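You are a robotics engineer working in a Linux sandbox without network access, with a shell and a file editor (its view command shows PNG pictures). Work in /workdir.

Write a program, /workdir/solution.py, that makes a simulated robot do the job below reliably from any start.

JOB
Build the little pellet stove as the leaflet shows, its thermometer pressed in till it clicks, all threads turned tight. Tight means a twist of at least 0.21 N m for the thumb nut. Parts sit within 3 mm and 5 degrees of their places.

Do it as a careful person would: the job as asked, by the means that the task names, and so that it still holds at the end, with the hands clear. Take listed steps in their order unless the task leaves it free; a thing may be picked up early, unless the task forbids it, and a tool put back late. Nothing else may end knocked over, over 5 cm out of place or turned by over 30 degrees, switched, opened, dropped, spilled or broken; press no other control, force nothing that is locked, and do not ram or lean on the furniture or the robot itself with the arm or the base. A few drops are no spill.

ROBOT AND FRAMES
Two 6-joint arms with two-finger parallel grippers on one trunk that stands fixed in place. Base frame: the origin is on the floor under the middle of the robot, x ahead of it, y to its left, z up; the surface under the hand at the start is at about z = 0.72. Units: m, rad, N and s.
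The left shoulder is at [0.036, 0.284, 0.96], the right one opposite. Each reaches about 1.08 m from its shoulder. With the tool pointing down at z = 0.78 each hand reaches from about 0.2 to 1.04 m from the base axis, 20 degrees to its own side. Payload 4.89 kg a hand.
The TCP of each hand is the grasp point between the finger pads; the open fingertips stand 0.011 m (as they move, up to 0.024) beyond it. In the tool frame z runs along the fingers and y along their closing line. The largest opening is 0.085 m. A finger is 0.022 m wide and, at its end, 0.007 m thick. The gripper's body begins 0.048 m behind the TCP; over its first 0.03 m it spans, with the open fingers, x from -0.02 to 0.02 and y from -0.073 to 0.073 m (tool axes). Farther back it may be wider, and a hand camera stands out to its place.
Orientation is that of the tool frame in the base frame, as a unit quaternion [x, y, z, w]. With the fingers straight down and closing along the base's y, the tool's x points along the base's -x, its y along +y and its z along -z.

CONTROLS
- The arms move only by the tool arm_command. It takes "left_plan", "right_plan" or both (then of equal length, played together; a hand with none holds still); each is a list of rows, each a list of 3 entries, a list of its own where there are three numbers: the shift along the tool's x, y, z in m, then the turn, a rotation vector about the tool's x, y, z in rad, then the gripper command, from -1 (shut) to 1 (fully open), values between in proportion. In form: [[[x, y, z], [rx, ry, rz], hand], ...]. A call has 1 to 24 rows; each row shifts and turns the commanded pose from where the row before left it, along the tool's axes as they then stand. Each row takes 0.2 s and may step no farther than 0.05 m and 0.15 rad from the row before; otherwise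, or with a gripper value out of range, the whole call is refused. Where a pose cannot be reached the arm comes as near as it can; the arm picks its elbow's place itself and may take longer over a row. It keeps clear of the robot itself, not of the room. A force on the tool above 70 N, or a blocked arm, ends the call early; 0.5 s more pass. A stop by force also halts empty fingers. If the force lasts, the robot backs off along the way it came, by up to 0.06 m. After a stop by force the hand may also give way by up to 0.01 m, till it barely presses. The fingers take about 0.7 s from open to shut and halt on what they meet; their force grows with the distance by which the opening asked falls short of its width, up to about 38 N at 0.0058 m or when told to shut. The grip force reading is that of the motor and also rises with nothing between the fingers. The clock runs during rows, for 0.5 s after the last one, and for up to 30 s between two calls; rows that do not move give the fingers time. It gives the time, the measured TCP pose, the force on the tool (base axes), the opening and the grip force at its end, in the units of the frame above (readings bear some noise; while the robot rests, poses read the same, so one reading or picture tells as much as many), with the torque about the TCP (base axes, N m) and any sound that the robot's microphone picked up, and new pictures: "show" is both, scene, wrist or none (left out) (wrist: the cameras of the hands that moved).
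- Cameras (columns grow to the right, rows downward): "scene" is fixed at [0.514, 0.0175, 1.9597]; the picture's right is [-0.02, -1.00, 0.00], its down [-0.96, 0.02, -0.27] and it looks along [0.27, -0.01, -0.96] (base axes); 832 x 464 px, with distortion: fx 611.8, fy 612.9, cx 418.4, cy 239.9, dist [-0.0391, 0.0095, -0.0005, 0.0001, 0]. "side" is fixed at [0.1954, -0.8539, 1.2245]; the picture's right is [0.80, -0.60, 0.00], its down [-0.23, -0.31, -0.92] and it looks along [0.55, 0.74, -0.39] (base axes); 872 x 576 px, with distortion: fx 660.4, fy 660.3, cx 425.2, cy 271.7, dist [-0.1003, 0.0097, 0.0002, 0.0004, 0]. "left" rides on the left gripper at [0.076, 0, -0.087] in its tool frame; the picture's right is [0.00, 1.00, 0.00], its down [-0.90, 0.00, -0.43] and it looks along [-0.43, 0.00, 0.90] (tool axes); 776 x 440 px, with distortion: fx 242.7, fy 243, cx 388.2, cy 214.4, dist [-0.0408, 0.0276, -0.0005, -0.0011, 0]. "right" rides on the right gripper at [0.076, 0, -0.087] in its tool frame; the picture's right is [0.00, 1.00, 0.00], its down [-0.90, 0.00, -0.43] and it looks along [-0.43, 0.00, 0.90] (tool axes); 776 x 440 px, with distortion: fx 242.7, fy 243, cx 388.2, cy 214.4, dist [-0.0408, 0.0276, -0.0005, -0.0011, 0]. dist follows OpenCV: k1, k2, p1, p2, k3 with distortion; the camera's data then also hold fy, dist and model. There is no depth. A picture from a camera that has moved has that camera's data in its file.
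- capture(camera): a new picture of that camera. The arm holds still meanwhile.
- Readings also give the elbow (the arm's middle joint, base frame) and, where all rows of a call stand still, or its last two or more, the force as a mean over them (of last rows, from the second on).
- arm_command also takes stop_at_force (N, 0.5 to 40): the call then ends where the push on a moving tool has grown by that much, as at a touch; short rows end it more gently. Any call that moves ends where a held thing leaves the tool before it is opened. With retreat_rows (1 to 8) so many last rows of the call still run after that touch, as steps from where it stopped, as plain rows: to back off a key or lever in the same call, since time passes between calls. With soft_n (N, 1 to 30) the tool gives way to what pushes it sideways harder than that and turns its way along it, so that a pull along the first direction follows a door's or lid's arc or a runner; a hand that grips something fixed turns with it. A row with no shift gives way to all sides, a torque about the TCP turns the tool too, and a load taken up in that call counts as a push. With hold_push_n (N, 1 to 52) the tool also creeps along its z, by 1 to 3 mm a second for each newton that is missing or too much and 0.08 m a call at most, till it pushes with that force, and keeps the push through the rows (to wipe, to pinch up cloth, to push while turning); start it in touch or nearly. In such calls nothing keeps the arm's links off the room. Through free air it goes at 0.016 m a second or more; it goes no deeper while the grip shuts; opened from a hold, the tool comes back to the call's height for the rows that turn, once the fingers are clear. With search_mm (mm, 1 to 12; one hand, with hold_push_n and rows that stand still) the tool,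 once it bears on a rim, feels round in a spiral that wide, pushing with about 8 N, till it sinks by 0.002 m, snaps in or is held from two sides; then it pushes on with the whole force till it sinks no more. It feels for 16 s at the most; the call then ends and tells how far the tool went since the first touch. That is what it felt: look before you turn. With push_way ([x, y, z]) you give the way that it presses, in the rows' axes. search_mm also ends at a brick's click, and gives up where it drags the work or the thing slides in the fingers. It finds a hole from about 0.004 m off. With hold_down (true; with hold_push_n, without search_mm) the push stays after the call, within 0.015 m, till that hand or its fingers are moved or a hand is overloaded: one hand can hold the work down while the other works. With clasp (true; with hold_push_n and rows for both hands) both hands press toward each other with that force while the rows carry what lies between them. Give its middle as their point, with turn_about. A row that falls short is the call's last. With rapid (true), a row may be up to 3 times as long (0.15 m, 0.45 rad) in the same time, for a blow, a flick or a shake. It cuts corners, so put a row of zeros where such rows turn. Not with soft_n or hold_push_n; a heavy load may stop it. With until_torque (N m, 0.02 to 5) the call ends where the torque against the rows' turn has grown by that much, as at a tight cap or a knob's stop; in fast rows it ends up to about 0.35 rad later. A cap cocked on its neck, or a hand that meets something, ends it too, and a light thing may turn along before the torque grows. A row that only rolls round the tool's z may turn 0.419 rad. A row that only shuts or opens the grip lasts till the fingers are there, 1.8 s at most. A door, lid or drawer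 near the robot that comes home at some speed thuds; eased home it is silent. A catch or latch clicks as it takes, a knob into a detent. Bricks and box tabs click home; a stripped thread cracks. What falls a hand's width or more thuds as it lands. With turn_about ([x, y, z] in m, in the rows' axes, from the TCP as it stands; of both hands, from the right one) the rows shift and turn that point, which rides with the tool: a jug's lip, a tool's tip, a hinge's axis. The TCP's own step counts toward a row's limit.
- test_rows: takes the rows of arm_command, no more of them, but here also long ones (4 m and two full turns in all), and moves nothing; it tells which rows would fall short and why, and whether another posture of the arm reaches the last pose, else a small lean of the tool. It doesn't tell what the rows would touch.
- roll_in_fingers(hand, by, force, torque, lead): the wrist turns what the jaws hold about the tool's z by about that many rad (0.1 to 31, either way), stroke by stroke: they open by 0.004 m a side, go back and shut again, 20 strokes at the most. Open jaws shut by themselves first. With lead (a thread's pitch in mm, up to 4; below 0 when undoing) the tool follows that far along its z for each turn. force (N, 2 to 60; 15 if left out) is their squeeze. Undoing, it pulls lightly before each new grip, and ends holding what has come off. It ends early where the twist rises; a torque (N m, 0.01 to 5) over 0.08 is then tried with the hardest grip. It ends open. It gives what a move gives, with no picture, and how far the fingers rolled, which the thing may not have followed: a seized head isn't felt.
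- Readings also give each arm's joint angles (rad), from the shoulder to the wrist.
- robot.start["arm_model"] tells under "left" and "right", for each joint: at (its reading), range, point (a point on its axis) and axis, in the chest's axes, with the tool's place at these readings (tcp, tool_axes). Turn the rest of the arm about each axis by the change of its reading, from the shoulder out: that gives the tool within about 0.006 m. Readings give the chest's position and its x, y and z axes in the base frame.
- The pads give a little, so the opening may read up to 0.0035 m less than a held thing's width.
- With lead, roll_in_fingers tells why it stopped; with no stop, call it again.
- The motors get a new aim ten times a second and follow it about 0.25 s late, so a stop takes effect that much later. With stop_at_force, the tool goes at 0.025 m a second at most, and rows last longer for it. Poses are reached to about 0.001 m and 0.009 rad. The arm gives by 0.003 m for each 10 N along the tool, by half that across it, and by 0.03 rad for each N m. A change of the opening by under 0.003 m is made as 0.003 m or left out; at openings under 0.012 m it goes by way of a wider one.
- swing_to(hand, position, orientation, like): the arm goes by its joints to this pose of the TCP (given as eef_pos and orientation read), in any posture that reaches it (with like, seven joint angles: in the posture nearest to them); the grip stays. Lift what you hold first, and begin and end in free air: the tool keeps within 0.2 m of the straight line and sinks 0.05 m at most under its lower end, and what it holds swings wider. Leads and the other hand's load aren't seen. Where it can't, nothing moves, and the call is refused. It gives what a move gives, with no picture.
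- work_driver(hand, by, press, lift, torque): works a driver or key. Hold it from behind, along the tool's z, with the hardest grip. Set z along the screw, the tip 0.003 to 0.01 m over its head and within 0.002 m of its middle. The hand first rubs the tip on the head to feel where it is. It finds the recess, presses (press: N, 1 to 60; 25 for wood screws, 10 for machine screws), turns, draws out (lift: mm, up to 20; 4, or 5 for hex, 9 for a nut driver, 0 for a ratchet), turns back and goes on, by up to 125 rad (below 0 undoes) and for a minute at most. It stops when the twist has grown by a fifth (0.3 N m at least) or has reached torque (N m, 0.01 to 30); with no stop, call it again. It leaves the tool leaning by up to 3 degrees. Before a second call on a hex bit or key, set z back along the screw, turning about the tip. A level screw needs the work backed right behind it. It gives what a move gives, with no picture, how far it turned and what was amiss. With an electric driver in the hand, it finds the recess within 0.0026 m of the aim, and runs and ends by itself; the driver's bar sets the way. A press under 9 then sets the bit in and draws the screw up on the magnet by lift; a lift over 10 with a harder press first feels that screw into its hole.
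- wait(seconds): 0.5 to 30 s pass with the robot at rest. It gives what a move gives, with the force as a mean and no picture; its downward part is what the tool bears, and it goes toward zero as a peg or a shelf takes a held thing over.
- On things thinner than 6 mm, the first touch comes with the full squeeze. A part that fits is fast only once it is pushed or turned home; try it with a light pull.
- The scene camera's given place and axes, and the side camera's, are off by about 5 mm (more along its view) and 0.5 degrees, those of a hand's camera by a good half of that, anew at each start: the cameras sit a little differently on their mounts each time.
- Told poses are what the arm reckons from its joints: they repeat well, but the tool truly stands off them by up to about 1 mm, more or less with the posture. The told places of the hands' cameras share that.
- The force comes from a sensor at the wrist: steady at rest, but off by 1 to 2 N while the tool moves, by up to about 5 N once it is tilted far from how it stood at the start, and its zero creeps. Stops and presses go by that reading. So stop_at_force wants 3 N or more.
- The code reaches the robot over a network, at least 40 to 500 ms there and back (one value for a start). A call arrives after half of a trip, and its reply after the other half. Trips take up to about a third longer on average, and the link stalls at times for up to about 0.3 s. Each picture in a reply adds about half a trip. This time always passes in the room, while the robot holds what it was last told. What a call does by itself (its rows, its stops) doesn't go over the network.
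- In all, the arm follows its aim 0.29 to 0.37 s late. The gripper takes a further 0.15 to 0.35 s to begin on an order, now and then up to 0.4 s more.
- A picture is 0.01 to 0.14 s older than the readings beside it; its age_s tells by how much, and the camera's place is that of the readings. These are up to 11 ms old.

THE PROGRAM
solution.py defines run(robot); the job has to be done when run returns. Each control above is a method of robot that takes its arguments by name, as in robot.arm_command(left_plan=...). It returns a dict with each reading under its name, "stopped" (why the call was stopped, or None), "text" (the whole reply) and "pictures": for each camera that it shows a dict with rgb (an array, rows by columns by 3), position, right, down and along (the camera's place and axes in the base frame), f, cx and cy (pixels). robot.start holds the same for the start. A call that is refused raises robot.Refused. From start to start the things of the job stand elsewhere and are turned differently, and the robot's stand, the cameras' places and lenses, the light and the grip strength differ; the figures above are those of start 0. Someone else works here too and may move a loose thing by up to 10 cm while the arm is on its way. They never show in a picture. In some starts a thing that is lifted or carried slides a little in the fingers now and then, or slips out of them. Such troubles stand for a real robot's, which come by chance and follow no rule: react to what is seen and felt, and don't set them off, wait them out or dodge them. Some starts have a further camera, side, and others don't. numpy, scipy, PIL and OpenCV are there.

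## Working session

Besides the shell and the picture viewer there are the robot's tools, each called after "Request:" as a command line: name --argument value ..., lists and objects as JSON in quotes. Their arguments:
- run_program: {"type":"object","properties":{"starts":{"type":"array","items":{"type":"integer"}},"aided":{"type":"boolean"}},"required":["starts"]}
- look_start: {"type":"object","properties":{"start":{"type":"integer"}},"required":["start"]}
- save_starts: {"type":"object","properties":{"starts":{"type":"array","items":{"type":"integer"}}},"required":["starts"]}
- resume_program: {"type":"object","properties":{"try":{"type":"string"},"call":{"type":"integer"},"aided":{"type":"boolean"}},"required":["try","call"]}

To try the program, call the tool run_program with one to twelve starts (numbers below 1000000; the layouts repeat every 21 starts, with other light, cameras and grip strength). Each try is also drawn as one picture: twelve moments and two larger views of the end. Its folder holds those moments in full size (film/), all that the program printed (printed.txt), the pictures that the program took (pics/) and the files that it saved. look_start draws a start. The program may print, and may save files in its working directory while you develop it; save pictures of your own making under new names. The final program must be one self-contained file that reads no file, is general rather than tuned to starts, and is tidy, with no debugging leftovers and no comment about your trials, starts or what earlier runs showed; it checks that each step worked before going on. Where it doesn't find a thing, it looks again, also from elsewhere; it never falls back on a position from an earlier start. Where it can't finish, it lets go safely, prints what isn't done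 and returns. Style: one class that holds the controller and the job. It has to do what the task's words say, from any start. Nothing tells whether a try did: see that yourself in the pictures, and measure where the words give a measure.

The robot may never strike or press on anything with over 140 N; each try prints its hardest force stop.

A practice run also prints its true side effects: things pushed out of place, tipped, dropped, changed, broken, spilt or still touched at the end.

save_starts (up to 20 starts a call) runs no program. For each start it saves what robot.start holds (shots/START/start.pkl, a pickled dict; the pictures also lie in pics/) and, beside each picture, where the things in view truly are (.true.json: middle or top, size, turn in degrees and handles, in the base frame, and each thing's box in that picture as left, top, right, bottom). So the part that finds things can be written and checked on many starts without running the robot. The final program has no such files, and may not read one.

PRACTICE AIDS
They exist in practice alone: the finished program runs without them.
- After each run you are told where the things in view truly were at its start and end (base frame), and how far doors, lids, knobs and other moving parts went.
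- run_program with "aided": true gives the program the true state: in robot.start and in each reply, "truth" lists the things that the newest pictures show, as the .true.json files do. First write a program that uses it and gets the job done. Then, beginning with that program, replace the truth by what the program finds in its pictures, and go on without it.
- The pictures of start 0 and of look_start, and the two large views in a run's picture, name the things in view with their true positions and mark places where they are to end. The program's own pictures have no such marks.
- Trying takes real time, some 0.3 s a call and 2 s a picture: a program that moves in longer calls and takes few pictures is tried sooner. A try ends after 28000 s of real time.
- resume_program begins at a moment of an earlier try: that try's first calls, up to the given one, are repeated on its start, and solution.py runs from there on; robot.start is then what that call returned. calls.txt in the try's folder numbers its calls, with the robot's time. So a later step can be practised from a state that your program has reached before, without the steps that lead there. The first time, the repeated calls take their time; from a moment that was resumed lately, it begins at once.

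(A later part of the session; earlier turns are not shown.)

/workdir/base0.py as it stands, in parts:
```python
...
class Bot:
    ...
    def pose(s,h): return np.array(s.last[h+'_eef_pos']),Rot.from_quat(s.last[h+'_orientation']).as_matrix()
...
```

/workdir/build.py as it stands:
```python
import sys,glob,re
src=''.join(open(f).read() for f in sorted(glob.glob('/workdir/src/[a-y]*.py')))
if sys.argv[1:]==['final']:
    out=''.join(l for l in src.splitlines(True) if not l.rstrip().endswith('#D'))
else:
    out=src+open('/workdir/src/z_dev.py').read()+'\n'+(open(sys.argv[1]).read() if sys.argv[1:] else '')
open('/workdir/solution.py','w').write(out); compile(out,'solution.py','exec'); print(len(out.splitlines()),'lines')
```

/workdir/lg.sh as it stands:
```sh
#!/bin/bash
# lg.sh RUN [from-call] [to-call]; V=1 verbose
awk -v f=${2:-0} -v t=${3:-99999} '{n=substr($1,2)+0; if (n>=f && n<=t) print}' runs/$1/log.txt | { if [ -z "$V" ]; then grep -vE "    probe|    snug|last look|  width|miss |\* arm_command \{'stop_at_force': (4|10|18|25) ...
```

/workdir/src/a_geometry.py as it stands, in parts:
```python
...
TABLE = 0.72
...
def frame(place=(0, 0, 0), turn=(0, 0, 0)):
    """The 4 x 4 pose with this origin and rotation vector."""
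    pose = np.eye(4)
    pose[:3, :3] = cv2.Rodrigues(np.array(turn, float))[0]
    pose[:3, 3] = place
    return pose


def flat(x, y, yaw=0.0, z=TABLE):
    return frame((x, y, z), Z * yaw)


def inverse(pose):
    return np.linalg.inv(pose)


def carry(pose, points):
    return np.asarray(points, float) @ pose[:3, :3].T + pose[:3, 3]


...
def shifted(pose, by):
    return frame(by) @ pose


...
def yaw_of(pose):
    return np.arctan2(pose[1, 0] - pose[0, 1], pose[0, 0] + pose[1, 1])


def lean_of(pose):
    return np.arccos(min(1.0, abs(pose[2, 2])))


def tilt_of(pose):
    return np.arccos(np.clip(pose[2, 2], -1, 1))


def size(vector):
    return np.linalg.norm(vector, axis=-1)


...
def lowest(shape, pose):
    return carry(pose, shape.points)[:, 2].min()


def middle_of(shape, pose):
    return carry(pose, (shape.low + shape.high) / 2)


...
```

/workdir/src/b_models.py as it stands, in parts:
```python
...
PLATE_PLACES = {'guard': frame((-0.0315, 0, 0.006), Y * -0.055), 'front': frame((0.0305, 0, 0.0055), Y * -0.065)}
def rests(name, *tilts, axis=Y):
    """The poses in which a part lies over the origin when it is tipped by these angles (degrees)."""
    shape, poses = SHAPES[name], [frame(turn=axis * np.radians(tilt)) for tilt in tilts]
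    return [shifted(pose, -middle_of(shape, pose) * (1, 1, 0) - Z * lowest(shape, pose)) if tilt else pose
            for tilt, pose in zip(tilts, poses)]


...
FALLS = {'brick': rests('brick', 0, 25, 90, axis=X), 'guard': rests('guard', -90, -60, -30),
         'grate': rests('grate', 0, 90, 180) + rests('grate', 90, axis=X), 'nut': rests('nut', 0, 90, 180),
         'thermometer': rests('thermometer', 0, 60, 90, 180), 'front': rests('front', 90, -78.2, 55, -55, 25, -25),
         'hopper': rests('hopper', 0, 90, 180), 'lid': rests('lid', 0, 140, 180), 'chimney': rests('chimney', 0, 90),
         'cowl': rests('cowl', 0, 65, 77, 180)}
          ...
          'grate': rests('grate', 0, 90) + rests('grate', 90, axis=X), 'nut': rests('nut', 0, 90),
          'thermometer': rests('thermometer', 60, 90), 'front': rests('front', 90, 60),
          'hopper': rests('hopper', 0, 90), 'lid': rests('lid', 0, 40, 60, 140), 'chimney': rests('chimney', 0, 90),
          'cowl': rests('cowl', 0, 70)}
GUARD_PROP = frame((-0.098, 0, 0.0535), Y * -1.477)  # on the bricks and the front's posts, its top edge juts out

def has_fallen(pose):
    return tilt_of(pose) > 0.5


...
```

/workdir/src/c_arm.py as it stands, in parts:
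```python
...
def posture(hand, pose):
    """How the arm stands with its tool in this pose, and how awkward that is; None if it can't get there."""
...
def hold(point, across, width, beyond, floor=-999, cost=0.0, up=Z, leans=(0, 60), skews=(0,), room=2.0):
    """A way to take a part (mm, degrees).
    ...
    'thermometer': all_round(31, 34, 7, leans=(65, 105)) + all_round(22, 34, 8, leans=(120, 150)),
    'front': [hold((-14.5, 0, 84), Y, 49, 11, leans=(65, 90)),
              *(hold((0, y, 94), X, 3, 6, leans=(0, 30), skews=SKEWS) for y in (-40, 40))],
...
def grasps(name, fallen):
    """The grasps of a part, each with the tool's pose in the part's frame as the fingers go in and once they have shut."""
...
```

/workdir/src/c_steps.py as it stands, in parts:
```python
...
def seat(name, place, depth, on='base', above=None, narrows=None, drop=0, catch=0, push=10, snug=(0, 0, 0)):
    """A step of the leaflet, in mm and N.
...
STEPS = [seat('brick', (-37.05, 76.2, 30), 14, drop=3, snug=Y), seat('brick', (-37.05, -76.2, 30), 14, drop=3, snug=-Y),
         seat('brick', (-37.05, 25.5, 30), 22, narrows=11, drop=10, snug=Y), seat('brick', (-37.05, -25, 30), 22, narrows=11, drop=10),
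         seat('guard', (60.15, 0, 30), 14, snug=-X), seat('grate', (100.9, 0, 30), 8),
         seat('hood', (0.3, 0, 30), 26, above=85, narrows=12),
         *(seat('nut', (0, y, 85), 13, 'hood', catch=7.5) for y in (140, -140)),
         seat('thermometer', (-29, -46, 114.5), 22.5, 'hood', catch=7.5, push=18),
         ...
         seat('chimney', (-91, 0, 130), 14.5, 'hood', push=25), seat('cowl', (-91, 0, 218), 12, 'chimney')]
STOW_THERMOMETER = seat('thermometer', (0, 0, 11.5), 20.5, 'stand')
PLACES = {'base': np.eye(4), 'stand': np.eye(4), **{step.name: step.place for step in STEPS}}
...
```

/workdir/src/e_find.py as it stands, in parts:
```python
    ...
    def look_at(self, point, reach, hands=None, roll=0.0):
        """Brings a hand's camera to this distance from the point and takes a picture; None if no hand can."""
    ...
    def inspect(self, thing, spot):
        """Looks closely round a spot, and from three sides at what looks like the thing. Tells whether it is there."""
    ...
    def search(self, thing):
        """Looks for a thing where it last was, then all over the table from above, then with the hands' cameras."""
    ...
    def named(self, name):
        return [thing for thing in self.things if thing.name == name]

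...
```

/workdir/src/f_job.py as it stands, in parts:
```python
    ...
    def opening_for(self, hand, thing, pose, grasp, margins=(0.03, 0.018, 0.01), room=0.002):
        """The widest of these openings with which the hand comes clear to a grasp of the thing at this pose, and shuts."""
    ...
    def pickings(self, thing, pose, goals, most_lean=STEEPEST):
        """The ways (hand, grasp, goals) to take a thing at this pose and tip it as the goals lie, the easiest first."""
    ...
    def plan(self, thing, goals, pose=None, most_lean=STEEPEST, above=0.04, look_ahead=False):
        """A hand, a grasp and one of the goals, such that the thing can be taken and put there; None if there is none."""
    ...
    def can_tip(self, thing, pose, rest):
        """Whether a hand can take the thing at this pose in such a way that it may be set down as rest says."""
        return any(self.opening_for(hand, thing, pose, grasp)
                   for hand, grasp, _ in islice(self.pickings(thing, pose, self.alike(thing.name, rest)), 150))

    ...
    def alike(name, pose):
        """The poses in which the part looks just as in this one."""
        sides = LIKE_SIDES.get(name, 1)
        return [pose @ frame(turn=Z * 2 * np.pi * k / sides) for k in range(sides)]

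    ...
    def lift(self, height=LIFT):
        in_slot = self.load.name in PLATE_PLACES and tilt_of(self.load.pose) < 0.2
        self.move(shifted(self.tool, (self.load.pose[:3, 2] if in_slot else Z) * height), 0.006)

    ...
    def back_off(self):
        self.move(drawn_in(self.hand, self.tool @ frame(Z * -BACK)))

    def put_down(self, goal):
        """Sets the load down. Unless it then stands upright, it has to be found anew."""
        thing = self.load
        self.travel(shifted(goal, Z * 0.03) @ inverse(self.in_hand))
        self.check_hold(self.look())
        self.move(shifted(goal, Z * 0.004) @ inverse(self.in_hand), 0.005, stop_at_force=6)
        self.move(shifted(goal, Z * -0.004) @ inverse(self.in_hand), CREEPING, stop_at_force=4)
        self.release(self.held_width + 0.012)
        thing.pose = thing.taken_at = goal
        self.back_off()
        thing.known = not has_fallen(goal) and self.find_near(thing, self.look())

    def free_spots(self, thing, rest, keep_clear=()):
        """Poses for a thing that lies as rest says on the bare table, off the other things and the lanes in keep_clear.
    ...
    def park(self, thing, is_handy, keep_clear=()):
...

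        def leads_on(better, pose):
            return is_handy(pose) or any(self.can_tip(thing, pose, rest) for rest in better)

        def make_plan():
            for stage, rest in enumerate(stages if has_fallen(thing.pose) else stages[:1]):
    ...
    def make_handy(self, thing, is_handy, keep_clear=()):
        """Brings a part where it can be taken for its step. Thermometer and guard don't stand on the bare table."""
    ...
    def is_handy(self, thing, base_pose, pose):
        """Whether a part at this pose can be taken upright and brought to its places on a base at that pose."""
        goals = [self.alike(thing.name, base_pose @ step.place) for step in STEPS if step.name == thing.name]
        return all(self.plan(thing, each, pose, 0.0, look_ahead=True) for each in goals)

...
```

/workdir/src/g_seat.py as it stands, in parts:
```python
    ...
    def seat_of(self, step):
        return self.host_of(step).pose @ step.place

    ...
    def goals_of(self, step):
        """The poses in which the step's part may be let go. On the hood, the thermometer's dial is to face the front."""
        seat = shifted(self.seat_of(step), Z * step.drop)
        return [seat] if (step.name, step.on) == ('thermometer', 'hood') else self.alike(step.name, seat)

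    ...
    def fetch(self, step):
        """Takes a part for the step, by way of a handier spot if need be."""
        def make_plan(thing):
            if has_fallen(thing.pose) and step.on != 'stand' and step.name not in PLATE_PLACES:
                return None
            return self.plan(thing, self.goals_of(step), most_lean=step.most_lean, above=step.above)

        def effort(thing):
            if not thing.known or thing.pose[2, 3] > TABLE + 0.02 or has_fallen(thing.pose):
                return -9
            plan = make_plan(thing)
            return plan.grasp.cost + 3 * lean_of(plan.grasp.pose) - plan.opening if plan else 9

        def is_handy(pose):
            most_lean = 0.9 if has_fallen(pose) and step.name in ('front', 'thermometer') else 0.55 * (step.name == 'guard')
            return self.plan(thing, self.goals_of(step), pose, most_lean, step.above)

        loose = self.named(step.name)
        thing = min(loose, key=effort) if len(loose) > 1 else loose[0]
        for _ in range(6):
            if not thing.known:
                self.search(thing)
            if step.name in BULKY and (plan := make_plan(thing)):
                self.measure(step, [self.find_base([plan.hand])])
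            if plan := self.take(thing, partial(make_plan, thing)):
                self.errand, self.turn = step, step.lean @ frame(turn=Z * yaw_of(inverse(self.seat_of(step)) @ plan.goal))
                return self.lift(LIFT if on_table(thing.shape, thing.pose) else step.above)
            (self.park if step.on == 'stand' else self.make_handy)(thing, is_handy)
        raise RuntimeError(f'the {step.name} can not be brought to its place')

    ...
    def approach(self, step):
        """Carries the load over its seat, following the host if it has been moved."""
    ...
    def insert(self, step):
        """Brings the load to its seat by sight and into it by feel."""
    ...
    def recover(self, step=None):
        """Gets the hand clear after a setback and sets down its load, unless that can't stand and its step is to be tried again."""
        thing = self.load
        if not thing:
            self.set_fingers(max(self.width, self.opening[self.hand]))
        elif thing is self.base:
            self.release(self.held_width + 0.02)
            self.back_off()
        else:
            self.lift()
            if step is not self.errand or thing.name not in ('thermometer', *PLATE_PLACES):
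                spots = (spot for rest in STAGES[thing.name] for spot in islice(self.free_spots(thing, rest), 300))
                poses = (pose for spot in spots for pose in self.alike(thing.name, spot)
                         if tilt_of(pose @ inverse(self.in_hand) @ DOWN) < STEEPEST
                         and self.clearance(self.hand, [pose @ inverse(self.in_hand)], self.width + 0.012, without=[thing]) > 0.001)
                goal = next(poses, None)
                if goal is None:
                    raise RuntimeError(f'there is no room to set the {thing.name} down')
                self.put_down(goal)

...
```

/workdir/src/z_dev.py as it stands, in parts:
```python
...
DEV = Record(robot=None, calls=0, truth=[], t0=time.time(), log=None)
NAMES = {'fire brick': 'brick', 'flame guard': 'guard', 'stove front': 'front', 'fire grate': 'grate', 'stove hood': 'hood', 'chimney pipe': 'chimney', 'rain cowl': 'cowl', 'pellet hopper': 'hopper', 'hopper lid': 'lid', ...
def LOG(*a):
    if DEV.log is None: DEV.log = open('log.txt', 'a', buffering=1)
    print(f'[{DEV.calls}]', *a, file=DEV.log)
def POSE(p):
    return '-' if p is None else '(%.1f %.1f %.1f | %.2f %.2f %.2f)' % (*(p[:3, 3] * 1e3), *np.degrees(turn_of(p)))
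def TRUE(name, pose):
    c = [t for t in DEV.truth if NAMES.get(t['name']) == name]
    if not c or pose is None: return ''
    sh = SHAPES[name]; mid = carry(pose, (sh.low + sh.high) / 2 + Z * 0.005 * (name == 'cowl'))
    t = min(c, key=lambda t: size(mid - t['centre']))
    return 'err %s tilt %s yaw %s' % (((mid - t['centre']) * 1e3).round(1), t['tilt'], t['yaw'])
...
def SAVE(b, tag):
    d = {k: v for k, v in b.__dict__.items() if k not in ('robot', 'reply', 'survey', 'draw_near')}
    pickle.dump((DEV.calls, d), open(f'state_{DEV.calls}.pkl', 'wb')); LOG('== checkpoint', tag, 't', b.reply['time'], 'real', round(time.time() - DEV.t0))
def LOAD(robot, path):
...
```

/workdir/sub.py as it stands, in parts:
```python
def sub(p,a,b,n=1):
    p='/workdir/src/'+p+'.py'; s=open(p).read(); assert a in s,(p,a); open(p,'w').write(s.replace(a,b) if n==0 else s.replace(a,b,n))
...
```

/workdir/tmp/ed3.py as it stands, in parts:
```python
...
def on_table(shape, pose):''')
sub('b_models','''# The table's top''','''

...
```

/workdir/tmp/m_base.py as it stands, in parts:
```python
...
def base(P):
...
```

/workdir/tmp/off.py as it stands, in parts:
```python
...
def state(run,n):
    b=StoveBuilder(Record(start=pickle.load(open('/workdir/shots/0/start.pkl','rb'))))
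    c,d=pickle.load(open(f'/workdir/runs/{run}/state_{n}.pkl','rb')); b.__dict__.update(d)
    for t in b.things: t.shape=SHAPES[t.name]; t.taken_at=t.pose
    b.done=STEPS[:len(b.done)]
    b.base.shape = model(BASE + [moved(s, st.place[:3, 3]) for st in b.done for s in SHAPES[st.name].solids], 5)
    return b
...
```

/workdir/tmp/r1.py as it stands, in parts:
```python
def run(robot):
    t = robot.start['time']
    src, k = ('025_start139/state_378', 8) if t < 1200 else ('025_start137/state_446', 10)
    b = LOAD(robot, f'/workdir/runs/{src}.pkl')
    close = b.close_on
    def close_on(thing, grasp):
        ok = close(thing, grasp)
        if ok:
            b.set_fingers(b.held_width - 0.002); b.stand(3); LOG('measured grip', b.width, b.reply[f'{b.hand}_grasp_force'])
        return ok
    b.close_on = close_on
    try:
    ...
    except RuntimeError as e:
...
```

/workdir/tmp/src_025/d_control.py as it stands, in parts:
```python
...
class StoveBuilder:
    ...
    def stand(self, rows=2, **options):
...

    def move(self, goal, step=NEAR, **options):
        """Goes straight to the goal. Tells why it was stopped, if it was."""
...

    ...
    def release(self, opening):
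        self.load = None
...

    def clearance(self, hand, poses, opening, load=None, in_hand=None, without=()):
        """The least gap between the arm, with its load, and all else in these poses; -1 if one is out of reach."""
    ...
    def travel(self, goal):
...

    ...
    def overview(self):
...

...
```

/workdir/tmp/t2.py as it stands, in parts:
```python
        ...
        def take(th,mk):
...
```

```bash
cd /workdir; cat > tmp/t3.py <<'EOF'
exec(open('/workdir/tmp/off.py').read())
b=state('025_start137',338); thing=b.named('front')[0]
print(POSE(b.base.pose),POSE(thing.pose), [t.name for t in b.things], len(b.done))
for yaw in (0,1.5,3):
    thing.pose=flat(.55,-.216,yaw)@FALLS['front'][1]
    goal=b.seat_of(STEPS[10])
    print('yaw',yaw,'lowest',lowest(thing.shape,thing.pose)-TABLE, 'top',carry(thing.pose,(0,0,.1)))
    gs=grasps('front',True); print(len(gs), sum(g.width<.01 for g in gs))
    for hand,g,fit_ in islice(b.pickings(thing,thing.pose,[goal]),8):
        tool=thing.pose@g.pose
        print(hand,g.width,round(np.degrees(g.skew)),round(np.degrees(lean_of(tool))),POSE(tool),'open',b.opening_for(hand,thing,thing.pose,g),[round(b.clearance(hand,[tool],w,without=[thing])*1e3,2) for w in (.003,.011,.018)], 'goal',[round(b.clearance(hand,[shifted(goal,Z*h)@g.held],.012,without=[thing])*1e3,2) for h in (0,.007,.014)], posture(hand,goal@g.held) is not None)
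EOF
./py tmp/t3.py | sed 's/np.float64//g'; ./lg.sh 025_start137 440 470
```

```text
(734.2 63.6 720.0 | 0.00 0.00 0.05) (1054.7 -287.0 725.5 | -0.23 -3.72 -6.93) ['base', 'rack', 'hopper', 'nut', 'nut', 'stand', 'lid', 'thermometer', 'cowl', 'chimney', 'front'] 7
yaw 0 lowest 0.0 top [ 0.503 -0.216  0.742]
318 288
right 0.049 0 18 (508.0 -216.0 746.7 | 0.00 161.80 0.00) open 0.079 [(-0.06), (-0.2), (-0.11)] goal [-1000.0, -1000.0, -1000.0] False
left 0.049 0 18 (508.0 -216.0 746.7 | 0.00 161.80 0.00) open 0.079 [(-0.06), (-0.2), (-0.11)] goal [(-24.83), (-17.83), (-10.83)] True
left 0.049 0 18 (508.0 -216.0 746.7 | -177.73 0.00 -28.47) open 0.079 [(-0.06), (-0.2), (-0.11)] goal [-1000.0, -1000.0, -1000.0] False
right 0.003 12 66 (491.7 -176.0 748.1 | -86.42 86.42 -56.33) open 0.018 [(10.53), (6.81), (3.65)] goal [(-6.75), (-5.15), (1.85)] True
right 0.003 12 66 (491.9 -173.7 748.1 | -82.76 92.47 -61.95) open None [(9.54), (6.61), (3.45)] goal [(-6.75), (-5.5), (0.4)] True
right 0.003 12 66 (491.7 -256.0 748.1 | -86.42 86.42 -56.33) open None [(10.53), (6.81), (3.65)] goal [(-6.75), (-5.15), (1.85)] True
right 0.003 12 66 (491.9 -253.7 748.1 | -82.76 92.47 -61.95) open 0.018 [(10.1), (6.61), (3.45)] goal [(-6.75), (-5.5), (0.4)] True
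right 0.003 12 66 (491.9 -178.3 748.1 | -89.68 80.26 -50.70) open 0.018 [(9.77), (6.61), (3.45)] goal [(-6.75), (-5.5), (0.4)] True
yaw 1.5 lowest 0.0 top [ 0.547 -0.263  0.742]
318 288
right 0.049 0 18 (547.0 -257.8 746.7 | -121.81 -113.48 -19.51) open 0.079 [(-0.06), (-0.2), (-0.11)] goal [-1000.0, -1000.0, -1000.0] False
right 0.049 0 18 (547.0 -257.8 746.7 | -112.96 121.26 18.09) open 0.079 [(-0.06), (-0.2), (-0.11)] goal [-1000.0, -1000.0, -1000.0] False
left 0.049 0 18 (547.0 -257.8 746.7 | -121.81 -113.48 -19.51) open 0.079 [(-0.06), (-0.2), (-0.11)] goal [-1000.0, -1000.0, -1000.0] False
left 0.049 0 18 (547.0 -257.8 746.7 | -112.96 121.26 18.09) open 0.079 [(-0.06), (-0.2), (-0.11)] goal [(-24.83), (-17.83), (-10.83)] True
right 0.003 12 66 (585.8 -277.0 748.1 | 5.27 148.87 97.05) open None [(-8.91), (-8.91), (-8.91)] goal [(-6.75), (-5.15), (1.85)] True
right 0.003 12 66 (503.7 -271.0 748.1 | 13.12 144.13 93.86) open None [(-9.4), (-9.4), (-9.4)] goal [(-6.75), (-5.5), (0.4)] True
right 0.003 12 66 (506.0 -271.3 748.1 | 5.27 148.87 97.05) open None [(-8.91), (-8.91), (-8.91)] goal [(-6.75), (-5.15), (1.85)] True
right 0.003 12 66 (588.1 -277.0 748.1 | 2.96 -148.14 -96.67) open None [(-9.4), (-9.4), (-9.4)] goal [(-6.75), (-5.5), (0.4)] True
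yaw 3 lowest 0.0 top [ 0.597 -0.223  0.742]
318 288
right 0.049 0 18 (591.5 -221.9 746.7 | -11.45 -161.43 -1.83) open 0.079 [(-0.06), (-0.2), (-0.11)] goal [-1000.0, -1000.0, -1000.0] False
left 0.049 0 18 (591.5 -221.9 746.7 | -11.45 -161.43 -1.83) open 0.079 [(-0.06), (-0.2), (-0.11)] goal [-1000.0, -1000.0, -1000.0] False
left 0.049 0 18 (591.5 -221.9 746.7 | -176.04 12.48 28.20) open 0.079 [(-0.06), (-0.2), (-0.11)] goal [(-24.83), (-17.83), (-10.83)] True
right 0.049 0 18 (591.5 -221.9 746.7 | -176.04 12.48 28.20) open 0.079 [(-0.06), (-0.2), (-0.11)] goal [-1000.0, -1000.0, -1000.0] False
right 0.003 12 66 (613.3 -184.6 748.1 | 81.17 -93.56 -60.99) open None [(-4.44), (-4.44), (-4.44)] goal [(-6.75), (-5.15), (1.85)] True
right 0.003 12 66 (602.0 -263.8 748.1 | 81.17 -93.56 -60.99) open None [(-4.44), (-4.44), (-4.44)] goal [(-6.75), (-5.15), (1.85)] True
right 0.003 12 66 (612.9 -186.9 748.1 | 77.14 -99.55 -66.47) open None [(-5.05), (-5.05), (-5.05)] goal [(-6.75), (-5.5), (0.4)] True
right 0.003 12 66 (613.5 -182.3 748.1 | 84.79 -87.45 -55.48) open None [(-5.05), (-5.05), (-5.05)] goal [(-6.75), (-5.5), (0.4)] True
[440]   pressed 25 -1.5 [-0.8  1.6 25. ] ['heard: snap']
[446]   parent hood 0.81 (-0.1 -0.2 0.0 | -0.01)
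[446]   seat thermometer 0.83 0.83 [ 1.191 -0.168 -0.238] 0.4 err [ 0.3  0.2 -0.1] yaw -86.0
[446] == checkpoint step 9 thermometer t 1416.4 real 1323
[449]   find base 0.61 of [0.61] (735.7 64.9 720.0 | 0.15) 
[449] take front right lean 15 open 0.079
[451]   find front 0.64 of [0.64] (1052.9 -287.2 725.5 | -0.28 -4.63 -6.90) err [ 2.3  0.2 -0.3] tilt 5 yaw -97.0
[457]    * arm_command {} stopped in row 19 (right hand): the held thing left the tool
[457] SETBACK the front slipped out of the fingers
[457] == checkpoint setback t 1450.9 real 1350
[460]   find base 0.65 of [0.65] (735.8 64.9 720.0 | 0.14) 
[460] search front
[462]   find front 0.50 of [0.45 0.47 0.5 ] (481.8 171.6 720.0 | -0.00 0.06 0.48) err [-121.9  387.6   46. ] tilt 78 yaw -91.0
[462] take front left lean 0 open 0.079
[464]   find front 0.08 of [0.08] (477.0 175.8 720.0 | 0.00 -0.17 -0.30) err [-126.9  391.9   46. ] tilt 78 yaw -91.0
[464]   find front 0.14 of [0.14 0.13] (468.7 171.4 720.0 | 0.02 -4.26 -0.24) err [-138.7  387.4   45.3] tilt 78 yaw -91.0
[464]   find front 0.24 of [0.08 0.17 0.18 0.24] (387.6 120.3 720.0 | 2.07 2.15 -90.17) err [-208.3  341.7   46.3] tilt 78 yaw -91.0
[464] search front
[466]   find front 0.51 of [0.45 0.51 0.47] (481.6 226.9 720.0 | -0.00 0.01 0.36) err [-122.2  442.8   46. ] tilt 78 yaw -91.0
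[466] take front left lean 0 open 0.079
[468]   find front 0.07 of [0.07] (477.1 230.3 720.0 | 0.00 -0.38 -0.25) err [-126.9  446.3   45.9] tilt 78 yaw -91.0
[468]   find front 0.14 of [0.13 0.14 0.07] (468.7 231.7 720.0 | 0.01 -4.30 -0.31) err [-138.7  447.7   45.3] tilt 78 yaw -91.0
[468]   find front 0.20 of [0.07 0.2  0.12 0.11] (369.6 82.3 720.0 | -5.26 -5.46 -90.16) err [-226.5  311.9   44.7] tilt 78 yaw -91.0
[468] search front
[470]   find front 0.48 of [0.44 0.44 0.48] (481.6 177.2 720.0 | -0.00 0.15 0.42) err [-122.   393.1   46. ] tilt 78 yaw -91.0
[470] take front left lean 0 open 0.079
```

```bash
cd /workdir; cat sub.py; cat > tmp/ed4.py <<'EOF'
import sys; sys.path.insert(0,'/workdir')
from sub import *
sub('b_models',"GUARD_PROP = frame((-0.098, 0, 0.0535), Y * -1.477)","GUARD_PROP = frame((-0.098, 0, 0.055), Y * -1.5)")
sub('b_models',"'front': rests('front', 90, 60),\n          'hopper': rests('hopper', 0, 90), 'lid': rests('lid', 0, 40, 60, 140)","'front': rests('front', 90, -78.2, -60),\n          'hopper': rests('hopper', 0, 90), 'lid': rests('lid', 0, 45, 70, 140)")
sub('c_arm',"hold((-14.5, 0, 84), Y, 49, 11, leans=(65, 90)),","hold((-14.5, 0, 84), Y, 49, 11, up=-X, leans=(0, 45)),")
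sub('c_steps',"STOW_THERMOMETER =","FALLEN_FRONT = seat('front', (-141.2, 0, 30), 26, drop=14)  # held by its top edge, which comes level with the hood's top\nSTOW_THERMOMETER =")
sub('f_job',"""        def leads_on(better, pose):
            return is_handy(pose) or any(self.can_tip(thing, pose, rest) for rest in better)
""","""        def leads_on(better, pose):
            tips_over = better and all(abs(tilt_of(pose) - tilt_of(fall)) > 0.01 for fall in FALLS[thing.name])
            return tips_over or is_handy(pose) or any(self.can_tip(thing, pose, rest) for rest in better)
""")
sub('g_seat',"""        def make_plan(thing):
            if has_fallen(thing.pose) and step.on != 'stand' and step.name not in PLATE_PLACES:
                return None
            return self.plan(thing, self.goals_of(step), most_lean=step.most_lean, above=step.above)
""","""        def errand(pose):
            return FALLEN_FRONT if step.name == 'front' and has_fallen(pose) else step

        def make_plan(thing):
            if has_fallen(thing.pose) and step.on != 'stand' and step.name not in PLATE_PLACES:
                return None
            return self.plan(thing, self.goals_of(errand(thing.pose)), most_lean=step.most_lean, above=step.above)
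""")
sub('g_seat',"return self.plan(thing, self.goals_of(step), pose, most_lean, step.above)","return self.plan(thing, self.goals_of(errand(pose)), pose, most_lean, step.above)")
sub('g_seat',"""                self.errand, self.turn = step, step.lean @ frame(turn=Z * yaw_of(inverse(self.seat_of(step)) @ plan.goal))
""","""                self.errand = errand(thing.pose)
                self.turn = step.lean @ frame(turn=Z * yaw_of(inverse(self.seat_of(step)) @ plan.goal))
""")
sub('g_seat',"""        thing = self.load
        self.approach(step)""","""        thing, step = self.load, self.errand
        self.approach(step)""")
sub('g_seat',"if step is not self.errand or thing.name not in ('thermometer', *PLATE_PLACES):","if not (step and self.errand and step.on == self.errand.on and thing.name in ('thermometer', *PLATE_PLACES)):")
EOF
python3 tmp/ed4.py; (./py tmp/t2.py 1 3 guard brick > tmp/o1.txt 2>&1 &) ; timeout 500 ./py tmp/t2.py 1 3 front lid; cat tmp/o1.txt
```

```text
def sub(p,a,b,n=1):
    p='/workdir/src/'+p+'.py'; s=open(p).read(); assert a in s,(p,a); open(p,'w').write(s.replace(a,b) if n==0 else s.replace(a,b,n))
def cut(p,a,b,new):
    p='/workdir/src/'+p+'.py'; s=open(p).read(); i=s.index(a); j=s.index(b,i) if b else len(s); open(p,'w').write(s[:i]+new+s[j:])
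front 90 r 1.04 top -27 FAIL reach  0s
front 90 r 1.05 top 14 FAIL reach  0s
front 90 r 0.88 top 52 ok r7/7 >90 r45/45 0s
front 78 r 1.14 top 173 FAIL reach  1s
front 78 r 1.03 top -62 FAIL reach  0s
front 78 r 1.07 top -54 FAIL reach  0s
front 55 r 0.84 top 62 ok r9/45 0s
front 55 r 0.87 top -110 ok r24/29 0s
front 55 r 0.92 top 86 ok r21/0s 0s
front 55 r 0.81 top -12 ok r4/18 >90 r45/45 0s
front 55 r 0.85 top 76 ok r36/0s 0s
front 55 r 0.86 top 0 ok r5/18 >90 r45/45 0s
lid 140 r 0.81 top 110 ok l44/52 >0 l0/0 2s
lid 140 r 0.82 top 45 ok l37/59 >0 l0/0 0s
lid 140 r 0.66 top -2 ok l9/2 >140 r49/45 >0 l0/0 2s
lid 180 r 0.74 top 14 ok l29/10 >140 l29/42 >70 l27/45 >0 l0/0 14s
lid 180 r 0.83 top -70 ok l29/10 >140 l29/42 >70 l21/52 >0 l0/0 10s
lid 180 r 0.76 top -166 ok l29/10 >140 l29/42 >70 l44/45 >0 l0/0 11s
guard 90 r 0.84 top -166 ok r0/4 >85 l66/7s 0s
guard 90 r 0.84 top -6 ok r0/4 >85 l66/7s 0s
guard 90 r 0.83 top -10 ok r0/4 >85 l66/7s 0s
guard 60 r 0.93 top -135 ok r40/0s 0s
guard 60 r 0.82 top 165 ok r47/0s 0s
guard 60 r 0.80 top -53 ok r49/14s 0s
guard 30 r 0.85 top -114 ok r29/0 0s
guard 30 r 0.86 top -127 ok r29/0 0s
guard 30 r 1.04 top 173 ok r29/0 0s
brick 90 r 0.65 top -57 ok r0/35 >0 r0/0 0s
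brick 90 r 0.55 top 166 ok r0/35 >0 r0/0 0s
brick 90 r 0.64 top -114 ok r0/35 >0 r0/0 0s
```

```bash
cd /workdir; cat > tmp/drop.py <<'EOF'
def DROP(b, thing, tilt, height, axis=Y, near=(.55,-.1)):
    rest = rests(thing.name, tilt, axis=axis)[0]
    def mk():
        keep = thing.pose; thing.pose = flat(*near) @ rests(thing.name, 90)[0]; spots = list(islice(b.free_spots(thing, rest), 60)); thing.pose = keep
        for s in spots:
            if p := b.plan(thing, b.alike(thing.name, shifted(s, Z * height))): return p
    plan = b.take(thing, mk)
    if not plan: raise RuntimeError('no drop plan')
    b.lift(0.04); b.travel(shifted(plan.goal, Z * .02) @ inverse(b.in_hand)); b.move(plan.goal @ inverse(b.in_hand))
    b.release(b.held_width + .02); b.stand(6); b.back_off(); thing.known = False
    LOG('DROPPED', thing.name, tilt, POSE(thing.pose))
def RIGHT(b, thing):
    step = next(s for s in STEPS if s.name == thing.name)
    for _ in range(5):
        if not thing.known: b.search(thing)
        if not has_fallen(thing.pose): break
        b.make_handy(thing, lambda pose: not has_fallen(pose) or (thing.name == 'thermometer' and b.plan(thing, b.goals_of(STOW_THERMOMETER), pose, .9)))
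    LOG('RIGHTED', thing.name, POSE(thing.pose), TRUE(thing.name, thing.pose))
EOF
cat tmp/drop.py > tmp/r1.py; cat >> tmp/r1.py <<'EOF'
def run(robot):
    b = LOAD(robot, '/workdir/runs/025_start137/state_26.pkl')
    b.search = lambda thing, f=b.search: f(thing)
    for name, tilt, h, near in [('hopper', 60, .01, (.55,-.1)), ('chimney', 50, .005, (.5,.2)), ('thermometer', 20, .02, (.5,-.3)), ('cowl', 80, .01, (.45,0)), ('lid', 100, .03, (.55,.3)), ('nut', 90, .004, (.45,-.2)), ('front', -10, .01, (.5,-.4)), ('guard', 10, .01, (.45,.1))]:
        thing = b.named(name)[0]
        try:
            DROP(b, thing, tilt, h, near=near)
            b.inspect(thing, np.append(middle_of(thing.shape, thing.pose)[:2], TABLE + 0.02))
            if not thing.known:
                t = min((t for t in DEV.truth if NAMES.get(t['name']) == name), key=lambda t: size(t['centre'] - thing.pose[:3, 3]), default=None)
                LOG('NOT SEEN', t)
                if t:
                    for d in (X, -X, Y): b.look_at(np.array(t['centre']) + .05 * d, .18)
            b.overview()
            SAVE(b, name)
        except (RuntimeError, robot.Refused) as e:
            LOG('FAILED', name, e); b.recover()
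EOF
python3 build.py tmp/r1.py
```

```text
2017 lines
```

Request:
resume_program --try "025_start137" --call 26 --aided true

```text
start 137: the program crashed; ended at 157 s after 23 calls; force stops 0; side effects: none; picture: runs/027_start137/film.png
truly, at the start (base frame, m): fire brick middle [0.657, 0.082, 0.731], turned -9.0 degrees; fire brick middle [0.819, -0.241, 0.731], turned -94.0 degrees; fire brick middle [0.626, -0.152, 0.731], turned 143.0 degrees; fire brick middle [0.779, -0.332, 0.731], turned -97.0 degrees; flame guard middle [0.987, -0.28, 0.752], turned -97.0 degrees; stove front middle [1.039, -0.286, 0.775], turned -97.0 degrees; fire grate middle [0.803, -0.476, 0.738], turned -107.0 degrees; stove hood middle [1.066, 0.422, 0.786], turned -95.0 degrees; chimney pipe middle [0.79, 0.53, 0.77], turned 40.0 degrees; rain cowl middle [0.622, 0.491, 0.742], turned 154.0 degrees; pellet hopper middle [0.603, 0.295, 0.748], turned -75.0 degrees; hopper lid middle [0.811, 0.355, 0.734], turned 76.0 degrees; thumb nut middle [0.819, 0.277, 0.727], turned 148.0 degrees; thumb nut middle [0.86, 0.627, 0.727], turned -28.0 degrees; stove thermometer middle [0.708, 0.369, 0.738], turned 115.0 degrees; thermometer block middle [0.757, 0.25, 0.736], turned -90.0 degrees
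truly, at the end (base frame, m): fire brick middle [0.657, 0.082, 0.731], turned -9.0 degrees; fire brick middle [0.819, -0.241, 0.731], turned -94.0 degrees; fire brick middle [0.626, -0.152, 0.731], turned 143.0 degrees; fire brick middle [0.779, -0.332, 0.731], turned -97.0 degrees; flame guard middle [0.987, -0.28, 0.752], turned -97.0 degrees; stove front middle [1.039, -0.286, 0.775], turned -97.0 degrees; fire grate middle [0.803, -0.476, 0.738], turned -107.0 degrees; stove hood middle [1.066, 0.422, 0.786], turned -95.0 degrees; chimney pipe middle [0.79, 0.53, 0.77], turned 40.0 degrees; rain cowl middle [0.622, 0.491, 0.742], turned 154.0 degrees; pellet hopper middle [0.643, -0.408, 0.748], turned -92.0 degrees; hopper lid middle [0.811, 0.355, 0.734], turned 76.0 degrees; thumb nut middle [0.819, 0.277, 0.727], turned 148.0 degrees; thumb nut middle [0.86, 0.627, 0.727], turned -28.0 degrees; stove thermometer middle [0.708, 0.369, 0.738], turned 115.0 degrees
Traceback (most recent call last):
  File "solution.py", line 2015, in run
    SAVE(b, name)
    ~~~~^^^^^^^^^
  File "solution.py", line 1973, in SAVE
    pickle.dump((DEV.calls, d), open(f'state_{DEV.calls}.pkl', 'wb')); LOG('== checkpoint', tag, 't', b.reply['time'], 'real', round(time.time() - DEV.t0))
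    ~~~~~~~~~~~^^^^^^^^^^^^^^^^^^^^^^^^^^^^^^^^^^^^^^^^^^^^^^^^^^^^^^
AttributeError: Can't get local object 'run.<locals>.<lambda>'
```

```bash
cd /workdir; W=250 ./lg.sh 027_start137; sed -i '/b.search = lambda/d' tmp/r1.py; python3 build.py tmp/r1.py
```

```text
[26] take hopper right lean 30 skew 0 width 0.056 open 0.085
[28]   find hopper 0.63 of [0.63] (604.8 294.8 720.0 | 0.40) err [ 1.8 -0.2  0.6] yaw -75.0
[39] DROPPED hopper 60 (586.4 -403.7 747.8 | -23.30 56.87 -40.66)
[41]   glance [(np.float64(0.47), 90, array([ 645., -407.,  748.])), (np.float64(0.15), 0, array([ 768., -514.,  749.])), (np.float64(0.14), 180, array([ 618., -414.,  749.])), (np.float64(0.11), 0, array([ 628., -406.,  749.]))]
[47]   inspect [(np.float64(0.5), 90, 0), (np.float64(0.42), 91, -1), (np.float64(0.12), 0, 0), (np.float64(0.1), 9, -21), (np.float64(0.08), 180, 0), (np.float64(0.0), 176, 2), (np.float64(0.49), 90, 0), (np.float64(0.42), 91, -1), (np.float64(0.41)
[47]   inspected hopper 0.5 (615.9 -406.4 747.9 | 1.26 89.99 -1.26) tilt 90 err [ 1.5  0.8 -0.1] tilt 90 yaw -92.0
2016 lines
```

Request:
resume_program --try "025_start137" --call 26 --aided true

```text
start 137: the program ran to its end; ended at 743 s after 234 calls; force stops 0; side effects: ov cowl on the floor; picture: runs/028_start137/film.png
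truly, at the start (base frame, m): fire brick middle [0.657, 0.082, 0.731], turned -9.0 degrees; fire brick middle [0.819, -0.241, 0.731], turned -94.0 degrees; fire brick middle [0.626, -0.152, 0.731], turned 143.0 degrees; fire brick middle [0.779, -0.332, 0.731], turned -97.0 degrees; flame guard middle [0.987, -0.28, 0.752], turned -97.0 degrees; stove front middle [1.039, -0.286, 0.775], turned -97.0 degrees; fire grate middle [0.803, -0.476, 0.738], turned -107.0 degrees; stove hood middle [1.066, 0.422, 0.786], turned -95.0 degrees; chimney pipe middle [0.79, 0.53, 0.77], turned 40.0 degrees; rain cowl middle [0.622, 0.491, 0.742], turned 154.0 degrees; pellet hopper middle [0.603, 0.295, 0.748], turned -75.0 degrees; hopper lid middle [0.811, 0.355, 0.734], turned 76.0 degrees; thumb nut middle [0.819, 0.277, 0.727], turned 148.0 degrees; thumb nut middle [0.86, 0.627, 0.727], turned -28.0 degrees; stove thermometer middle [0.708, 0.369, 0.738], turned 115.0 degrees; thermometer block middle [0.757, 0.25, 0.736], turned -90.0 degrees
truly, at the end (base frame, m): fire brick middle [0.657, 0.082, 0.731], turned -9.0 degrees; fire brick middle [0.819, -0.241, 0.731], turned -94.0 degrees; fire brick middle [0.626, -0.152, 0.731], turned 143.0 degrees; fire brick middle [0.779, -0.332, 0.731], turned -97.0 degrees; flame guard middle [0.996, -0.28, 0.752], turned -97.0 degrees; stove front middle [0.687, 0.47, 0.724], turned -50.0 degrees; fire grate middle [0.803, -0.476, 0.738], turned -107.0 degrees; stove hood middle [1.066, 0.422, 0.786], turned -95.0 degrees; chimney pipe middle [0.624, 0.273, 0.743], turned 88.0 degrees; rain cowl middle [0.633, 0.589, 0.022], turned 141.0 degrees; pellet hopper middle [0.645, -0.405, 0.748], turned -90.0 degrees; hopper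 lid middle [0.504, 0.155, 0.734], turned 61.0 degrees; thumb nut middle [0.568, -0.337, 0.734], turned 81.0 degrees; thumb nut middle [0.86, 0.627, 0.727], turned -28.0 degrees; stove thermometer middle [0.626, 0.394, 0.738], turned -86.0 degrees; slotted block middle [1.027, -0.284, 0.732], turned -97.0 degrees
```

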